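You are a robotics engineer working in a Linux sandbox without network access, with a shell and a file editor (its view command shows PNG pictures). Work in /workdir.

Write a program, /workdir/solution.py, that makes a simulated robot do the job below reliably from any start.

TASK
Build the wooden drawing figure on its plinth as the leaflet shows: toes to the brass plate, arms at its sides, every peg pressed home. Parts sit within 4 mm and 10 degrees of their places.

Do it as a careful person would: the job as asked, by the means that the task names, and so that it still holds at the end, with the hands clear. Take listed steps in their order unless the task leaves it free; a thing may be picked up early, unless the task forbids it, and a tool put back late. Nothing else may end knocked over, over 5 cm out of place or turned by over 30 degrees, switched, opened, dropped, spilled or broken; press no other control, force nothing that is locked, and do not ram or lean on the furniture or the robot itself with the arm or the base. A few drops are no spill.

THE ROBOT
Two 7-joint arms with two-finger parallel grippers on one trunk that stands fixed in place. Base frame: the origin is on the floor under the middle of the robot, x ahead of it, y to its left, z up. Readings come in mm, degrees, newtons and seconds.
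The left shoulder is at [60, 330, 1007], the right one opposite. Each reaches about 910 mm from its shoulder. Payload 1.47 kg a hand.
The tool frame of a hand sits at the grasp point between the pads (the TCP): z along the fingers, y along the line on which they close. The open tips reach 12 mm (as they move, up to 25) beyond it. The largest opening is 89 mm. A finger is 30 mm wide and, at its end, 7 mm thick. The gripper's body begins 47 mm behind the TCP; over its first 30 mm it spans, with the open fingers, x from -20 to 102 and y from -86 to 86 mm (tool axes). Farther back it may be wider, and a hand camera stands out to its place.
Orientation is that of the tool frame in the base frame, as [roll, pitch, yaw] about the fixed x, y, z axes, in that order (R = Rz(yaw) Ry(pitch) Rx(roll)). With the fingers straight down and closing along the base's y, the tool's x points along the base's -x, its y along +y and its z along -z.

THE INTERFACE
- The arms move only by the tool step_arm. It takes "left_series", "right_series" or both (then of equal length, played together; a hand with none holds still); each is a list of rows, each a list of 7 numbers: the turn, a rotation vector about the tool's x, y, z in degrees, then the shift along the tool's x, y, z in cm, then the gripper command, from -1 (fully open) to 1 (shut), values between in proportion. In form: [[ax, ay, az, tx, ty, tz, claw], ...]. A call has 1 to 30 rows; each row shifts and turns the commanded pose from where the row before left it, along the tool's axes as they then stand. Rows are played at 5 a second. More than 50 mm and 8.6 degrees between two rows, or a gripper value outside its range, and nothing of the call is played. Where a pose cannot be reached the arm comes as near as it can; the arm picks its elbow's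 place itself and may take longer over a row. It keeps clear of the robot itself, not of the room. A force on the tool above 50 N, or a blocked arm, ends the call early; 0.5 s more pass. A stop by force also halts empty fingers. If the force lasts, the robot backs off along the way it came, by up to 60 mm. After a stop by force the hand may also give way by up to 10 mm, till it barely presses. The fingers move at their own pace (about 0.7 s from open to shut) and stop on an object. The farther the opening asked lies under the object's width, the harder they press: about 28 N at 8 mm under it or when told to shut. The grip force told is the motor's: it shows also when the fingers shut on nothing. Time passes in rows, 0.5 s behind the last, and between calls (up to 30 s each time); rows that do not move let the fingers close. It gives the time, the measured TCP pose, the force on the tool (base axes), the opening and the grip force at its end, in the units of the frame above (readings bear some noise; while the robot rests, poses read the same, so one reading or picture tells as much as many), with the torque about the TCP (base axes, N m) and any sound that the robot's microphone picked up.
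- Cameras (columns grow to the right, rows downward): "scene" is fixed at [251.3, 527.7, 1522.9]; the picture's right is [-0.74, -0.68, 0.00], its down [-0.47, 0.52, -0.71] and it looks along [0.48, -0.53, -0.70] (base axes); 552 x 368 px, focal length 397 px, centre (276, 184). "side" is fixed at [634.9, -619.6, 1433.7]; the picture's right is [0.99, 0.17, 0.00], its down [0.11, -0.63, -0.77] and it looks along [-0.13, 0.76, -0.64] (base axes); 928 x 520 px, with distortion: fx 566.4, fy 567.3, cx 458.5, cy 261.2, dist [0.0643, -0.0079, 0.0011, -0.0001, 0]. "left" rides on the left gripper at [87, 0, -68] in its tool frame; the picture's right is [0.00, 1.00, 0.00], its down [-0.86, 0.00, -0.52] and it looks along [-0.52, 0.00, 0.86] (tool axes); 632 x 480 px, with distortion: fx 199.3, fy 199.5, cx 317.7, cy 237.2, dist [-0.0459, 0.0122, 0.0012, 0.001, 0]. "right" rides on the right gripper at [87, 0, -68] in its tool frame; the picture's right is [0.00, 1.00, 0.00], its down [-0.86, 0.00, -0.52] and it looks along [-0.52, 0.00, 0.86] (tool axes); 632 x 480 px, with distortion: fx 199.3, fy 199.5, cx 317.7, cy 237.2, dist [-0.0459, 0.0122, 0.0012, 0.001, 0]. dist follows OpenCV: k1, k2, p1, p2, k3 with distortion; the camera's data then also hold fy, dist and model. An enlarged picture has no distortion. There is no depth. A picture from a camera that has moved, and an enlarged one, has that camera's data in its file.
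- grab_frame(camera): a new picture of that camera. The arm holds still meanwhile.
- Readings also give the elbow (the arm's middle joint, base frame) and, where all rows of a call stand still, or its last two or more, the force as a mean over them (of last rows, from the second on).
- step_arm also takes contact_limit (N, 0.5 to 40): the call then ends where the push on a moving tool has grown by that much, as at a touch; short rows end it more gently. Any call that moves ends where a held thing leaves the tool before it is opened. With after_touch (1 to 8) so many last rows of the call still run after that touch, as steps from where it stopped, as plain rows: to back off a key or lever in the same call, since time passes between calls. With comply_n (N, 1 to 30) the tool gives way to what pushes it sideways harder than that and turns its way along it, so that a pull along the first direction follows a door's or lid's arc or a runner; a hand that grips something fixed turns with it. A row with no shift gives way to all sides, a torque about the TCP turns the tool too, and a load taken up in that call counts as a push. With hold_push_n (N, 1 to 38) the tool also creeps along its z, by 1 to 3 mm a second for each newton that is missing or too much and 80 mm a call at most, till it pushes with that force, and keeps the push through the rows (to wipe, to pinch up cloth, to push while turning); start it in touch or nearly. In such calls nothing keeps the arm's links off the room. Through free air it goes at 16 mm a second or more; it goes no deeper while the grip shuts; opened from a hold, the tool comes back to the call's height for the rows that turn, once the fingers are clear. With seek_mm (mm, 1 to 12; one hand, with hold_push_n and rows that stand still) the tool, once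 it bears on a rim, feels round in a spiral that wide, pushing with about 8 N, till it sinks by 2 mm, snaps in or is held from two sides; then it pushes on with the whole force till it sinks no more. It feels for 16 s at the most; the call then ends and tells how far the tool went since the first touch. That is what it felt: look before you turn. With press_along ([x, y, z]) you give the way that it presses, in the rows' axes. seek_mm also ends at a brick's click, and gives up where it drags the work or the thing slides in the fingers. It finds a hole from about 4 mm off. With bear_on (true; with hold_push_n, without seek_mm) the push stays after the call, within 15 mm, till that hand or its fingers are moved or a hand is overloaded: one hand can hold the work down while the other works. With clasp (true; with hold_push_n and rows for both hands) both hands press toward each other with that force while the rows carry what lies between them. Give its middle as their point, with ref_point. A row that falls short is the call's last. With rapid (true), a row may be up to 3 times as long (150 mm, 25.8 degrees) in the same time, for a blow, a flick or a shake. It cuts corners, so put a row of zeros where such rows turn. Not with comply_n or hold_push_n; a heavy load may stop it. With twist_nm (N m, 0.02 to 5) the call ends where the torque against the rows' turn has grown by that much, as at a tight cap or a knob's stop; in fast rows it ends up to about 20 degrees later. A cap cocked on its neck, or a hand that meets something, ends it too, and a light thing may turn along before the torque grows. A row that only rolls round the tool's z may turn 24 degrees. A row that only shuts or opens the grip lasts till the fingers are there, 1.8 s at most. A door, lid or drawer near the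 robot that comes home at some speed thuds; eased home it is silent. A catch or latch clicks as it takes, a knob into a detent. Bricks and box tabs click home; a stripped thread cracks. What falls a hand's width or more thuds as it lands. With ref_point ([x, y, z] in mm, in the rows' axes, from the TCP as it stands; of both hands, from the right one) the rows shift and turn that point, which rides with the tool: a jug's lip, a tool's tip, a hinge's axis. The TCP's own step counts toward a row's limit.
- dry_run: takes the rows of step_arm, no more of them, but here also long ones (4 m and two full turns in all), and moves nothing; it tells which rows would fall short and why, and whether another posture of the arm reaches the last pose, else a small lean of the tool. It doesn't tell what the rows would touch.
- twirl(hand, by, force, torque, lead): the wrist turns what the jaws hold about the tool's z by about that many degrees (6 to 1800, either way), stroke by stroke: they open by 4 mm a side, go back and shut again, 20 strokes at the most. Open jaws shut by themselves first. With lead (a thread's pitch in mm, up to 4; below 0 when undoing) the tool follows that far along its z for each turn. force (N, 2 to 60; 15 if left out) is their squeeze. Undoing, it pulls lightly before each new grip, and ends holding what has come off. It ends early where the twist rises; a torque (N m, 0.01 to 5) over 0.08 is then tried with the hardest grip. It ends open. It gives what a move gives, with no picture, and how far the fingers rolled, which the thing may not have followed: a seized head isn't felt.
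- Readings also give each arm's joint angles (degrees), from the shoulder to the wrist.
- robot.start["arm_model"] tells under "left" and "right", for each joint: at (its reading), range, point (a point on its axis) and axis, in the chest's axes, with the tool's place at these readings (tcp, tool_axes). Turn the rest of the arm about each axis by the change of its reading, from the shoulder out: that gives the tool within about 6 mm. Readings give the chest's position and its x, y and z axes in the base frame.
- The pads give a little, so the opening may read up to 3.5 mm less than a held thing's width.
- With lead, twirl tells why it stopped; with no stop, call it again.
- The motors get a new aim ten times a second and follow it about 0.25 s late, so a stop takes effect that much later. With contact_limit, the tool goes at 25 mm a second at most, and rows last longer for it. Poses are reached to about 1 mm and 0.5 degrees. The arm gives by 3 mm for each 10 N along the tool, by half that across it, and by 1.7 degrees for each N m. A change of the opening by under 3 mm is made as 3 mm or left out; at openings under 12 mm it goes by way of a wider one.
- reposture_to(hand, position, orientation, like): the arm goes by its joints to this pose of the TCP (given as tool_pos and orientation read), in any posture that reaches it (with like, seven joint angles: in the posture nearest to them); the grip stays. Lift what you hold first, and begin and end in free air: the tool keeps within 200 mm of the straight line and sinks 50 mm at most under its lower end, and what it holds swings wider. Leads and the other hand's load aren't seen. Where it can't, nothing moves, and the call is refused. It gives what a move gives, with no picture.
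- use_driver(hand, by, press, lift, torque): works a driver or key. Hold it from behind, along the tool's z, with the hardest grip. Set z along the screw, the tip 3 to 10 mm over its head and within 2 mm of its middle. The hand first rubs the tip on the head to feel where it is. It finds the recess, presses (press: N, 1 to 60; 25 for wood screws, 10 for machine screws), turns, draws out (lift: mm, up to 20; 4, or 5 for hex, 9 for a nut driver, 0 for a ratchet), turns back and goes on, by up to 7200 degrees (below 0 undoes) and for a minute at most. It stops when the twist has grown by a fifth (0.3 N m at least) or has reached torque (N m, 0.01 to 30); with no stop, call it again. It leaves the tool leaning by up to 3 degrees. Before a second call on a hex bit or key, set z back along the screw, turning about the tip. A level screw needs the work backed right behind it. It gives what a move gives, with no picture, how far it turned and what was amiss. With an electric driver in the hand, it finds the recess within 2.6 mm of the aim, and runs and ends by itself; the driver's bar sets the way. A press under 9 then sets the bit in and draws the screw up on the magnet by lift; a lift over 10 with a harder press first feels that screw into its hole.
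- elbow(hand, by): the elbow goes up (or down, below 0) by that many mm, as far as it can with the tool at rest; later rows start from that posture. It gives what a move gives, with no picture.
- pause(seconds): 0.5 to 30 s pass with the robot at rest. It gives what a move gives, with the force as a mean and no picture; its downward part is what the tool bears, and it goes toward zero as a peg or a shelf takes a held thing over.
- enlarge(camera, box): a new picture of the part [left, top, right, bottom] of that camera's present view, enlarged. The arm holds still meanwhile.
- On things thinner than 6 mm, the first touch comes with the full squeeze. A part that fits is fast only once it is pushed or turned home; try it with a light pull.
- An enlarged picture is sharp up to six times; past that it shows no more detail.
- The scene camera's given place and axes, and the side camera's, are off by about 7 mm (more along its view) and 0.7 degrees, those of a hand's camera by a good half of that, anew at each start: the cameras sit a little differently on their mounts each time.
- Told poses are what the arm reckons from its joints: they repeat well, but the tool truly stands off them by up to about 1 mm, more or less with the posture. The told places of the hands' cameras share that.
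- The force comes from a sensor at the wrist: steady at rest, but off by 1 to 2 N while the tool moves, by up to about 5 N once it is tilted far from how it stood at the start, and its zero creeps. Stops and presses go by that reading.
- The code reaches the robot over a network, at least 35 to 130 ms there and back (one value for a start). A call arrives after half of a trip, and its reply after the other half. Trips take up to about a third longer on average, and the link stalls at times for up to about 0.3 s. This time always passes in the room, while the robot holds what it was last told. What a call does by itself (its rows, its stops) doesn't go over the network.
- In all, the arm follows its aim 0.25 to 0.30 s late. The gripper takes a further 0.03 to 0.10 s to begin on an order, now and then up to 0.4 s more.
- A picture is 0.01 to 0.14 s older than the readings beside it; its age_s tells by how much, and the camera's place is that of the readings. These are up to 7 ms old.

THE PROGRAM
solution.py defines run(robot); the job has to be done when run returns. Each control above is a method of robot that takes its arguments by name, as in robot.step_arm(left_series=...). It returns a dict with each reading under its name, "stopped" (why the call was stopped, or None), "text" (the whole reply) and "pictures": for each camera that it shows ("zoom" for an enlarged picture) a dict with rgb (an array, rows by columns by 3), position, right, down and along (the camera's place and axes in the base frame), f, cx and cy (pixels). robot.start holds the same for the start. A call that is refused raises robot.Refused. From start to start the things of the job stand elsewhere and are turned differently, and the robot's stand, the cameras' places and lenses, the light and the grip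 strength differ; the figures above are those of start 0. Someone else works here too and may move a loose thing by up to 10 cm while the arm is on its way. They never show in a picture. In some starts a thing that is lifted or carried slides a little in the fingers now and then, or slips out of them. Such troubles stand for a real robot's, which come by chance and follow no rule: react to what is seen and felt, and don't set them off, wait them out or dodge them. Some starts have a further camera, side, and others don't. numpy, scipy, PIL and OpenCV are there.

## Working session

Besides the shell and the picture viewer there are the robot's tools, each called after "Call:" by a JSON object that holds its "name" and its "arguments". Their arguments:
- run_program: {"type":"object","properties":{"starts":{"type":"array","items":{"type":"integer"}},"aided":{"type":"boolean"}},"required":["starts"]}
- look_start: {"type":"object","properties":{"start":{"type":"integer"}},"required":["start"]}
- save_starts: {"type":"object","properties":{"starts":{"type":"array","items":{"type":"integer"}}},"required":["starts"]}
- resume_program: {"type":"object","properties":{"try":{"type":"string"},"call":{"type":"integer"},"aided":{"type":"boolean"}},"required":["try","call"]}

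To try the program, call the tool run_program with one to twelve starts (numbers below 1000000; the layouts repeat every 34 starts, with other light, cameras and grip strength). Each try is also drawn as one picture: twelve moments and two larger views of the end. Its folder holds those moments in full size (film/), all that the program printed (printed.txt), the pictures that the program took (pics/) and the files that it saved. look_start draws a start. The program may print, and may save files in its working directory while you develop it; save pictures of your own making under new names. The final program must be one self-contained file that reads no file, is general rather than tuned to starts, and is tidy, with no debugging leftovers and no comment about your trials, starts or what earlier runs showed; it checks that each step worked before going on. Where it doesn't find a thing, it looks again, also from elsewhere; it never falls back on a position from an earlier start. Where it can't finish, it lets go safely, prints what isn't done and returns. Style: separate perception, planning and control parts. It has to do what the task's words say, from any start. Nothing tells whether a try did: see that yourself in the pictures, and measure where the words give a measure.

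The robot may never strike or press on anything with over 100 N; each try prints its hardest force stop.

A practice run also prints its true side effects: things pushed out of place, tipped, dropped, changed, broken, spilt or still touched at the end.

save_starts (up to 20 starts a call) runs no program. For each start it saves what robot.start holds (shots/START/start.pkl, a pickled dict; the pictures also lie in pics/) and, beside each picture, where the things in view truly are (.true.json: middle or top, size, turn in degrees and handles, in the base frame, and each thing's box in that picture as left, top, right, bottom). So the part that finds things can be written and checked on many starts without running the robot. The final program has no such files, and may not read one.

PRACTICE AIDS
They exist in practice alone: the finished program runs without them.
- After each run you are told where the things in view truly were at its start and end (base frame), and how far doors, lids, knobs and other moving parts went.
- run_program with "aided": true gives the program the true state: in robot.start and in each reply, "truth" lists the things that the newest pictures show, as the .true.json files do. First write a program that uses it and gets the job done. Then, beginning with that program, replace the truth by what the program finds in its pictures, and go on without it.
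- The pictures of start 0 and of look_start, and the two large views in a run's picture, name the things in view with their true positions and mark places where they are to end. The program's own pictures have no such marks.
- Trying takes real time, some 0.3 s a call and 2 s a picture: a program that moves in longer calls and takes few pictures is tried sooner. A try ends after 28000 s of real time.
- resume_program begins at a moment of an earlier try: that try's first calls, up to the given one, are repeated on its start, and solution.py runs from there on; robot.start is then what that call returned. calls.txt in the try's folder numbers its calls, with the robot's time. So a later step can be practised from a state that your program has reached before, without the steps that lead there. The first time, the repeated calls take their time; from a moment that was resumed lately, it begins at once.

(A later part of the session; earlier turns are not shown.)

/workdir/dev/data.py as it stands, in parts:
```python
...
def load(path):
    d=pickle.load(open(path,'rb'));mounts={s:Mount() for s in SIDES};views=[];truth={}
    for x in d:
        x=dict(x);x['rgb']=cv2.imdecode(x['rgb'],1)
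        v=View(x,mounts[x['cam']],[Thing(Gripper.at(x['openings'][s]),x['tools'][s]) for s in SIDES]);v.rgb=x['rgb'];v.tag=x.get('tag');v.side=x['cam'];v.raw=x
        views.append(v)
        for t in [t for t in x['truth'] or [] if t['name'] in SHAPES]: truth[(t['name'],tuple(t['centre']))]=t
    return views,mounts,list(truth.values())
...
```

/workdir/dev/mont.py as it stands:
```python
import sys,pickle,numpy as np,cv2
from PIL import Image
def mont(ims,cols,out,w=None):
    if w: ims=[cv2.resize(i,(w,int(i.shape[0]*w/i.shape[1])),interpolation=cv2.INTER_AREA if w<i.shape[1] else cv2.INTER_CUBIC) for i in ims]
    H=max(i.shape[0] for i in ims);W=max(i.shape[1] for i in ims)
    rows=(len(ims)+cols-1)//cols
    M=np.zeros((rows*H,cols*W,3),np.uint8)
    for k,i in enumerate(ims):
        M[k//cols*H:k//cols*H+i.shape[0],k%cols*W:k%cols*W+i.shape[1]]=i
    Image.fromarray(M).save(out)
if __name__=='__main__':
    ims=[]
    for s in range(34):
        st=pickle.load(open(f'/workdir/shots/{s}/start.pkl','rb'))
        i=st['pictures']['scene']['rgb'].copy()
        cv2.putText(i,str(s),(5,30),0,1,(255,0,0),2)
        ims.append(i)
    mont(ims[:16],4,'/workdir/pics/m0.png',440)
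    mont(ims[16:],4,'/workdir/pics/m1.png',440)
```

```bash
cd /workdir; cat dev/x2.py dev/load.py dev/data.py dev/t6.py; ls dev shots | head -100
```

```text
import pickle,time
@dataclass
class Th:
    shape:object
    pose:object
def camera_tool(eye, target, up, lift=18.0):
    sight = unit(target - eye)
    right = unit(np.cross(sight, up))
    local = np.cos(np.radians(lift)) * EYE_AXES[2] - np.sin(np.radians(lift)) * EYE_AXES[1]
    rotation = np.stack([right, sight, np.cross(right, sight)], 1) @ np.stack([Y, local, np.cross(Y, local)])
    return pose(rotation, eye - rotation @ EYE)
def run(robot):
    link=Link(robot);H={s:Hand(link,s) for s in SIDES};rng=np.random.default_rng(0)
    relief=Relief([Th(Shape('a',[block(300,500,0,100)],spacing=50),pose(None,[700,0,TABLE])),Th(Shape('a',[block(300,500,0,180)],spacing=50),pose(None,[820,0,TABLE])),Th(Shape('a',[block(100,300,0,270)],spacing=50),pose(None,[880,200,TABLE]))])
    out=[];tr={}
    def goto(s,T):
        h=H[s];sp=Space(s,relief,H[other(s)].joints,h.opening);q,c=sp.posture(T,h.joints)
        if q is None or not sp.clear(q): return False
        r=sp.route(h.joints,q,rng)
        if r is None: print('no route');return False
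        for x in r:
            try: h.swing(x)
            except Setback as e: print(e);return False
        return True
    def shot(s,zoom,tag,at=(317.7,172)):
        w,h=316/zoom,240/zoom;y=max(at[1],h)
        r=link.call('enlarge',camera=s,box=[at[0]-w,y-h,at[0]+w,y+h]);d=dict(r['pictures']['zoom']);d.update(cam=s,tag=tag,truth=r.get('truth'),tools={a:H[a].tool for a in SIDES},openings={a:H[a].opening for a in SIDES},joints={a:H[a].joints for a in SIDES})
        for t in r.get('truth') or []: tr[(t['name'],tuple(t['centre']))]=t
        d['rgb']=cv2.imencode('.png',d['rgb'])[1];out.append(d)
    def park(s):
        sg=1 if s=='left' else -1
        goto(s,pose(np.diag([1.,-1,-1])@turn(Y,20),[350,sg*380,1100]))
    park('right')
    for s,sg in(('left',1),('right',-1)):
        m=np.array([1,sg,1.])
        for n,(eye,tg,up) in enumerate((((400,70,1060),(630,200,750),(0,0,1)),((670,60,1085),(620,70,750),(0,-1,0)),((640,320,1085),(615,260,750),(1,0,0)),((430,420,1060),(620,170,750),(0,0,1)))):
            if goto(s,camera_tool(eye*m,tg*m,up*m)):
                H[s].rest();shot(s,1.9,'survey')
                if n==1: H[s].grip(40);shot(s,3,'fingers',(317.7,300));H[s].grip(88.8)
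            else: print('skipped',s,eye)
        park(s)
    things=[]
    for t in tr.values():
        if t['tilt']>8: continue
        sz=t['size'];things.append(Th(Shape('a',[block(sz[0]/2,sz[1]/2,-sz[2]/2,sz[2]/2)],spacing=50),pose(turn(Z,t['yaw']),t['centre'])))
    things.append(Th(Shape('a',[block(300,500,0,40)],spacing=50),pose(None,[720,0,TABLE])))
    leg=[t for t in tr.values() if 'leg' in t['name']]+[dict(centre=[600,200])];leg=leg[0]
    things.append(Th(Shape('a',[block(110,230,0,270)],spacing=50),pose(None,[leg['centre'][0]+225,leg['centre'][1],TABLE])))
    relief=Relief(things)
    lying=[t for t in tr.values() if t['tilt']>8]
    for s,sg in(('left',1),('right',-1)):
        for t in lying:
            c=np.array(t['centre'],float)
            if c[1]*sg<0 or (c[1]==0 and sg<0): continue
            for azs,el in(((140,160,120,100),55),((-120,-140,-100,-160),70)):
                for az,dist in itertools.product(azs,(230,280,340,400)):
                    if goto(s,camera_tool(c+dist*bearing(az,el),c,Z)):
                        H[s].rest();shot(s,min(6,316/199.3*dist/70),'close');break
        park(s)
    pickle.dump(out,open('survey.pkl','wb'))
import glob,sys,pickle,time
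sys.path.insert(0,'/workdir/dev')
for _f in sorted(glob.glob('/workdir/src/*.py')): exec(compile(open(_f).read(),_f,'exec'))
from mont import mont
np.set_printoptions(precision=2,suppress=True,linewidth=200)
exec(open('/workdir/dev/data.py').read())
import os
def dataset():
    return sorted(glob.glob('/workdir/runs/022_start*/survey.pkl'))+sorted(glob.glob('/workdir/runs/02[3-9]_start*/survey.pkl'))
def load(path):
    d=pickle.load(open(path,'rb'));mounts={s:Mount() for s in SIDES};views=[];truth={}
    for x in d:
        x=dict(x);x['rgb']=cv2.imdecode(x['rgb'],1)
        v=View(x,mounts[x['cam']],[Thing(Gripper.at(x['openings'][s]),x['tools'][s]) for s in SIDES]);v.rgb=x['rgb'];v.tag=x.get('tag');v.side=x['cam'];v.raw=x
        views.append(v)
        for t in [t for t in x['truth'] or [] if t['name'] in SHAPES]: truth[(t['name'],tuple(t['centre']))]=t
    return views,mounts,list(truth.values())
SHAPES={'wooden foot':FOOT,'wooden shin':SHIN,'wooden thigh':THIGH,'wooden pelvis':PELVIS,'waist ball':WAIST,'wooden chest piece':CHEST,'wooden neck':NECK,'wooden head':HEAD,'wooden arm':ARM,'figure plinth':PLINTH,'leg board':LEG_BOARD,'trunk board':TRUNK_BOARD,'figure leaflet':LEAFLET}
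def from_truth(t):
    sh=SHAPES[t['name']];R=turn(Z,t['yaw']);return Thing(sh,pose(R,np.array(t['centre'])-R@sh.middle))
def overlay(v,things,others=(),k=1,tol=0.5,crop=None,count=300):
    im=cv2.resize(v.rgb,None,fx=k,fy=k,interpolation=cv2.INTER_CUBIC)
    for t in things:
        tr=Trace(t,v,list(things)+list(others),count)
        if len(tr)==0: continue
        px=(v.project(place(t.pose,tr.points))+.5)*k-.5;m=tr.matches(tol)
        for p,q in zip(px,m): cv2.circle(im,(int(p[0]*16),int(p[1]*16)),12,(0,255,0) if q>.5 else (255,0,80),-1,cv2.LINE_AA,4)
    if crop is not None:
        c=(v.project(crop[0])+.5)*k;r=int(crop[1]*v.scale(crop[0])*k)
        im=cv2.getRectSubPix(im,(2*r,2*r),(float(int(c[0]))-.5,float(int(c[1]))-.5))
    return im
LOG=[]
def finger_pairs(views): return [(Thing(finger_plates(v.raw['openings'][v.side]),v.grippers[SIDES.index(v.side)].pose),v) for v in views if v.tag=='fingers']
exec(open('dev/load.py').read())
R={}
for p in dataset()[int(sys.argv[1]):]:
    views,mounts,truth=load(p);sv=[v for v in views if v.tag=='survey'];cv=[v for v in views if v.tag=='close'];t0=time.time()
    S=Survey(sv);sc=S.fixtures(mounts.values(),finger_pairs(views));t1=time.time()
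    S.packed_parts(sc);settle(sc.things(),sv,mounts=mounts.values(),fixed=finger_pairs(views),loose_views=sv);t2=time.time()
    o=p[-13:-11]
    for t in sc.things():
        if t.base is None:
            u=[u for u in truth if SHAPES[u['name']] is t.shape][0];o+=' %s %.1f %d'%(t.shape.name[:4],np.linalg.norm(t.middle-u['centre']),(heading(t.pose)-u['yaw']+180)%360-180)
    G=S.strays(sc,10);o+=' %.0f %.0f %.0f s'%(t1-t0,t2-t1,time.time()-t2)
    for g in G:
        if not sc.missing(): break
        b=max((match_near(sh,g.middle,cv,sc.things()) for sh in set(sc.missing())),key=lambda x:x[0])
        if b[1] is None: o+=' |%s unseen'%g.shape.name;continue
        u=min(truth,key=lambda u:np.linalg.norm(b[1].middle-u['centre']))
        o+=' |%s %.2f %.1f %d%s'%(b[1].shape.name[:4],b[0],np.linalg.norm(b[1].middle-u['centre']),lean(b[1].pose)-u['tilt'],'' if g.shape is b[1].shape else '!')
        if b[0]>.5: sc.loose.append(b[1])
    print(o,[s.name for s in sc.missing()])
    R[p]=[(t.shape.name,t.pose,t.base is not None) for t in sc.things()]
old=pickle.load(open('dev/scenes.pkl','rb')) if os.path.exists('dev/scenes.pkl') else {}
pickle.dump({**old,**R},open('dev/scenes.pkl','wb'))
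dev:
base.py
c1.py
c2.py
c3.py
calib.py
ctl0.py
data.py
e1.py
e10.py
e11.py
e2.py
e3.py
e4.py
e5.py
e6.py
e7.py
e8.py
e9.py
fitc.py
kin.py
kin0.py
lib.py
load.py
lying.pkl
mont.py
rect.py
scenes.pkl
summ.py
t1.py
t2.py
t3.py
t4.py
t5.py
t6.py
truth.py
x1.py
x2.py

shots:
0
1
10
11
12
13
14
15
16
17
18
19
2
20
21
22
23
24
25
26
27
28
29
3
30
31
32
33
4
5
6
7
8
9
```

View /workdir/start0/pics/000_side.png

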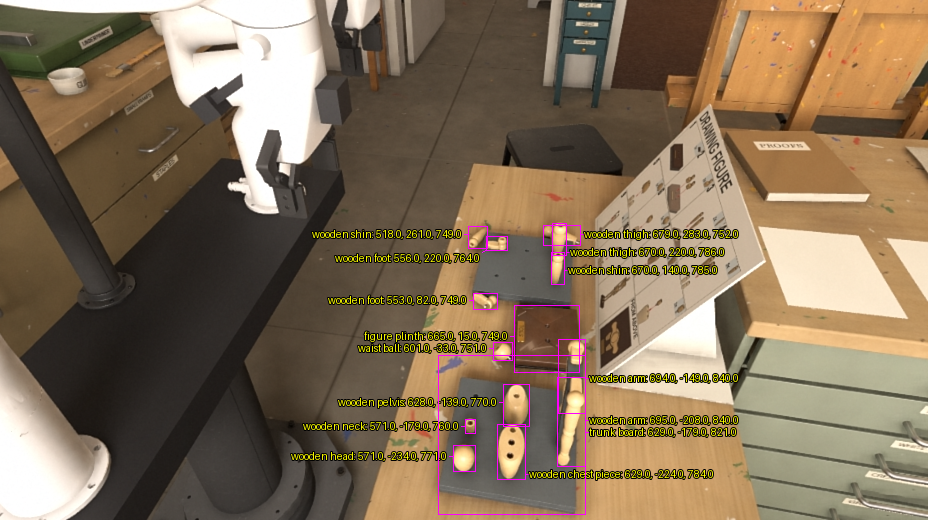

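```bash
cd /workdir; ls runs | tail -30; ls runs/022_start43; cat dev/ctl0.py | head -120; python3 -c "
import json,glob
d=json.load(open(glob.glob('shots/0/pics/*side*.true.json')[0]));print(d if len(str(d))<1500 else str(d)[:1500])"
```

```text
004_start11
005_start11
006_start14
007_start14
008_start14
009_start14
010_start48
011_start14
012_start48
013_start48
014_start48
015_start116
015_start82
016_start116
016_start82
017_start150
018_start150
019_start150
020_start0
021_start1
022_start34
022_start35
022_start36
022_start37
022_start38
022_start39
022_start40
022_start41
022_start42
022_start43
calls.txt
film
film.png
pics
printed.txt
solution.py
survey.pkl
def jac(h,q):
    q=np.array(q,float);R0,P0,_,_=fk(h,q);J=np.zeros((6,7))
    for i in range(7):
        d=q.copy();d[i]+=.01;R,P,_,_=fk(h,d)
        J[:3,i]=(P-P0)/np.radians(.01);J[3:,i]=Rot.from_matrix(R@R0.T).as_rotvec()/np.radians(.01)
    return J
def give(h,q,R,f,m=np.zeros(3)):
    J=jac(h,q);w=np.r_[f,m];e=J@(np.array([.7,.9,1.25,1.15,1.,1.4,1.4])*1e-6*(J.T@w));z=R[:,2]
    e[:3]+=.32*z*(z@f)+.18*(f-z*(z@f));e[3:]+=2.6e-5*m
    return e
class Ctl(Bot):
    def __init__(s,r):
        super().__init__(r);s.C={h:s.T(h) for h in('left','right')}
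    def repose(s,h,T,like=None):
        r=super().repose(h,T,like);s.C[h]=T.copy();return r
    def cmd(s,h,T1,mm=30,deg=6,still=1):
        rows=s.rows(h,T1,mm,deg,T0=s.C[h])+[[0,0,0,0,0,0,s.claw[h]]]*still
        for i in range(0,len(rows),30):
            r=s.upd(s.r.step_arm(**{h+'_series':rows[i:i+30]}))
            if r['stopped']: print('STOP',r['stopped']);s.C[h]=s.T(h);return r
        s.C[h]=T1.copy();return r
    def sync(s,h):
        s.C[h]=s.T(h)
    def press(s,h,D,start,fmax,at,verbose=False,want=1):
        """D: seated tool pose; at: world point where the force acts"""
        U=D.copy();U[2,3]+=start+4;s.cmd(h,U,20);U[2,3]-=4;s.cmd(h,U,20,still=2)
        f0=np.array(F(s,h));P=U.copy();f=0;snaps=0;arm=at-D[:3,3]
        def loaded(P,f):
            v=np.array([0,0,f]);e=give(h,s.last[h+'_joint angles'],P[:3,:3],v,np.cross(arm,v))
            return pose(Rot.from_rotvec(-e[3:]).as_matrix()@P[:3,:3],P[:3,3]-e[:3])
        for i in range(40):
            if f<1.2: P[2,3]=s.T(h)[2,3]-1.6;fn=0
            else: P[2,3]=s.T(h)[2,3];fn=f+3
            r=s.cmd(h,loaded(P,fn));Fm=np.array(F(s,h))-f0;f=Fm[2];e=extra(r)
            P[:2,3]+=.15*Fm[:2]*(f>1.2)
            if verbose or e or f>fmax: print('    ',i,*s.err(h,D),np.round(Fm,1),e)
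            snaps+=sum(x.count('snap') for x in e)
            if snaps>=want or f>fmax or s.T(h)[2,3]<D[2,3]-4: break
        P[2,3]=s.T(h)[2,3];s.cmd(h,loaded(P,0),mm=4)
        if verbose: print('     unloaded',*s.err(h,D),np.round(np.array(F(s,h))-f0,1))
        return snaps
{'time_s': 0.0, 'things': [{'name': 'figure plinth', 'centre': [665.0, 15.0, 749.0], 'size': [122.0, 102.0, 18.0], 'yaw': -86.0, 'tilt': 0, 'foot_top_z': [740.0, 758.0], 'box': [514, 305, 579, 372]}, {'name': 'wooden pelvis', 'centre': [628.0, -139.0, 770.0], 'size': [55.0, 35.0, 42.0], 'yaw': -90.0, 'tilt': 0, 'foot_top_z': [749.0, 791.0], 'box': [503, 384, 529, 426]}, {'name': 'wooden arm', 'centre': [694.0, -149.0, 840.0], 'size': [36.0, 19.0, 147.0], 'yaw': 90.0, 'tilt': 0, 'foot_top_z': [767.0, 914.0], 'box': [558, 339, 585, 413]}, {'name': 'wooden arm', 'centre': [695.0, -208.0, 840.0], 'size': [36.0, 19.0, 147.0], 'yaw': -90.0, 'tilt': 0, 'foot_top_z': [767.0, 914.0], 'box': [557, 377, 585, 466]}, {'name': 'wooden foot', 'centre': [556.0, 220.0, 764.0], 'size': [18.0, 38.0, 30.0], 'yaw': -90.0, 'tilt': 0, 'foot_top_z': [749.0, 779.0], 'box': [486, 236, 507, 250]}, {'name': 'wooden shin', 'centre': [518.0, 261.0, 749.0], 'size': [20.0, 20.0, 72.0], 'yaw': 146.0, 'tilt': 85, 'foot_top_z': [733.0, 764.0], 'box': [468, 226, 487, 248]}, {'name': 'wooden thigh', 'centre': [670.0, 220.0, 786.0], 'size': [26.0, 26.0, 74.0], 'yaw': -90.0, 'tilt': 0, 'foot_top_z': [749.0, 823.0], 'box': [552, 223, 566, 255]}, {'name': 'wooden foot', 'centre': [553.0, 82.0, 749.0], 'size': [18.0, 38.0, 30.0], 'yaw': 21.0, 'tilt': 94, 'foot_top_z': [737.0, 760.0], 'box': [473, 293, 497, 309]}, {'name': 'wooden shin', 'centre': [670.0, 140.0, 785.0], 'size': [20.0, 20.0, 72.0], 'yaw': -90.0, 'tilt'
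```

```bash
cd /workdir; cat > dev/ly.py <<'E'
import json,glob
for s in range(34):
    T={}
    for f in glob.glob(f'shots/{s}/pics/*.true.json'):
        for t in json.load(open(f))['things']: T[(t['name'],tuple(t['centre']))]=t
    pl=[t for t in T.values() if 'plinth' in t['name']]
    o=f"{s:2d} P{[int(x) for x in pl[0]['centre'][:2]]}{int(pl[0]['yaw'])} " if pl else f'{s} '
    for t in T.values():
        if t['name'] in('figure leaflet',): continue
        if t.get('tilt',0)>8: o+=' %s:%d(%d,%d,%d)'%(t['name'].replace('wooden ','')[:4],t['tilt'],*[t['centre'][0],t['centre'][1],t['centre'][2]-740])
    print(o.replace(', ',','))
E
python3 dev/ly.py
```

```text
 0 P[665,15]-86  shin:85(518,261,9) foot:94(553,82,9) thig:85(679,283,12) wais:53(601,-33,11)
 1 P[621,-47]27  shin:85(539,251,9) shin:85(600,230,9) thig:85(692,242,12) wais:54(544,-89,11) ches:109(701,-332,25)
 2 P[589,-20]-103  foot:94(480,89,9) shin:85(611,289,9) thig:85(525,281,12) ches:82(692,-300,14)
 3 P[603,95]86  shin:85(510,358,9) foot:94(697,381,9) shin:85(520,194,9)
 4 P[595,-59]-102  foot:94(458,213,9) shin:85(459,70,9) thig:85(620,239,12) wais:111(453,-202,15) ches:82(657,-366,14)
 5 P[647,89]-95  foot:94(554,167,9) shin:85(514,341,9) foot:124(599,376,10) wais:111(523,9,15) ches:82(646,-159,31) neck:97(522,-76,7)
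 6 P[692,76]-92  foot:94(577,193,9) shin:85(565,350,9) shin:85(731,386,9) thig:85(615,386,12) ches:81(696,-214,16)
 7 P[610,45]-86  foot:94(516,124,9) thig:85(573,328,12)
 8 P[710,-125]-88  foot:94(674,200,9) shin:85(588,-31,9) thig:85(631,193,12)
 9 P[674,-11]16  shin:85(764,274,9) shin:85(562,284,9) thig:85(691,296,12) wais:180(532,-139,14) ches:46(669,-298,25) neck:97(570,-291,7)
10 P[646,-21]-122  shin:85(515,262,9) shin:85(531,82,9) ches:82(650,-307,16)
11 P[713,33]-87  foot:94(657,341,9) shin:85(706,356,9) foot:94(532,308,9) shin:85(609,130,9) wais:54(574,-46,11) ches:108(637,-253,24) neck:97(552,-100,7)
12 P[693,40]-159  foot:94(634,346,9) foot:94(604,206,9) shin:85(634,136,9) thig:85(594,294,12) ches:82(802,-264,15) neck:92(615,-166,7)
13 P[650,-65]152  foot:94(646,245,9) shin:85(579,226,9) foot:94(712,235,9) ches:82(676,-305,31) neck:92(618,-351,7)
14 P[609,-38]-165 
15 P[679,13]1  foot:94(563,238,9) thig:85(558,108,12) ches:82(728,-305,14)
16 P[695,46]-2  foot:94(570,204,9) thig:85(556,310,12) ches:82(699,-234,31)
17 P[638,59]102  foot:94(554,218,9) shin:85(684,341,9) ches:82(708,-281,14) neck:92(553,-199,7)
18 P[542,-13]-122  foot:94(551,300,9) shin:85(463,214,9) foot:94(474,107,9) shin:85(430,138,9) neck:92(469,-177,7)
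19 P[713,-86]-93  shin:85(580,230,9) shin:85(661,246,9) thig:85(615,23,12) wais:112(551,-144,15) ches:114(711,-348,26) neck:92(562,-219,7)
20 P[663,-69]-100  foot:94(749,242,9) thig:85(768,159,12) thig:85(667,239,12) ches:116(693,-345,26)
21 P[635,66]-174  foot:94(691,375,9) ches:82(634,-174,31)
22 P[656,-81]-87  foot:94(612,241,9) shin:85(531,35,9) foot:94(502,116,9) ches:82(653,-358,14)
23 P[704,-13]-88  foot:124(576,276,10) shin:85(591,80,9) thig:85(733,285,12) wais:180(534,-106,14) ches:82(682,-311,14)
24 P[551,86]-11  foot:94(518,412,9) shin:85(645,381,9) wais:107(461,-100,14) ches:82(620,-227,14) neck:92(533,-17,7)
25 P[609,-108]-152  foot:94(662,176,9) thig:85(728,114,12) thig:85(478,72,12)
26 P[705,-63]-97  shin:85(716,235,9) thig:85(773,153,12) foot:94(567,123,9) wais:53(564,-75,11) ches:98(699,-348,24)
27 P[660,23]-83  foot:94(628,327,9) ches:82(658,-260,14) neck:180(522,-152,11)
28 P[543,47]161  foot:94(597,330,9) thig:45(677,281,27) foot:94(463,171,9) wais:111(481,-95,15) ches:55(621,-251,23)
29 P[605,-6]-88  foot:121(489,80,10) thig:85(560,280,12)
30 P[599,56]-89  thig:85(668,258,12) foot:94(499,340,9) ches:82(616,-254,14) neck:97(468,-134,7)
31 P[707,-84]-87  foot:94(558,86,9) shin:85(662,212,26) foot:121(619,227,10) thig:85(550,152,12) neck:92(561,-261,7)
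32 P[617,2]9  shin:85(513,268,9) wais:54(514,-137,11) ches:62(731,-271,21)
33 P[659,34]-86  foot:94(510,306,9) shin:85(517,136,9) wais:73(590,-56,12) ches:111(663,-251,25)
```

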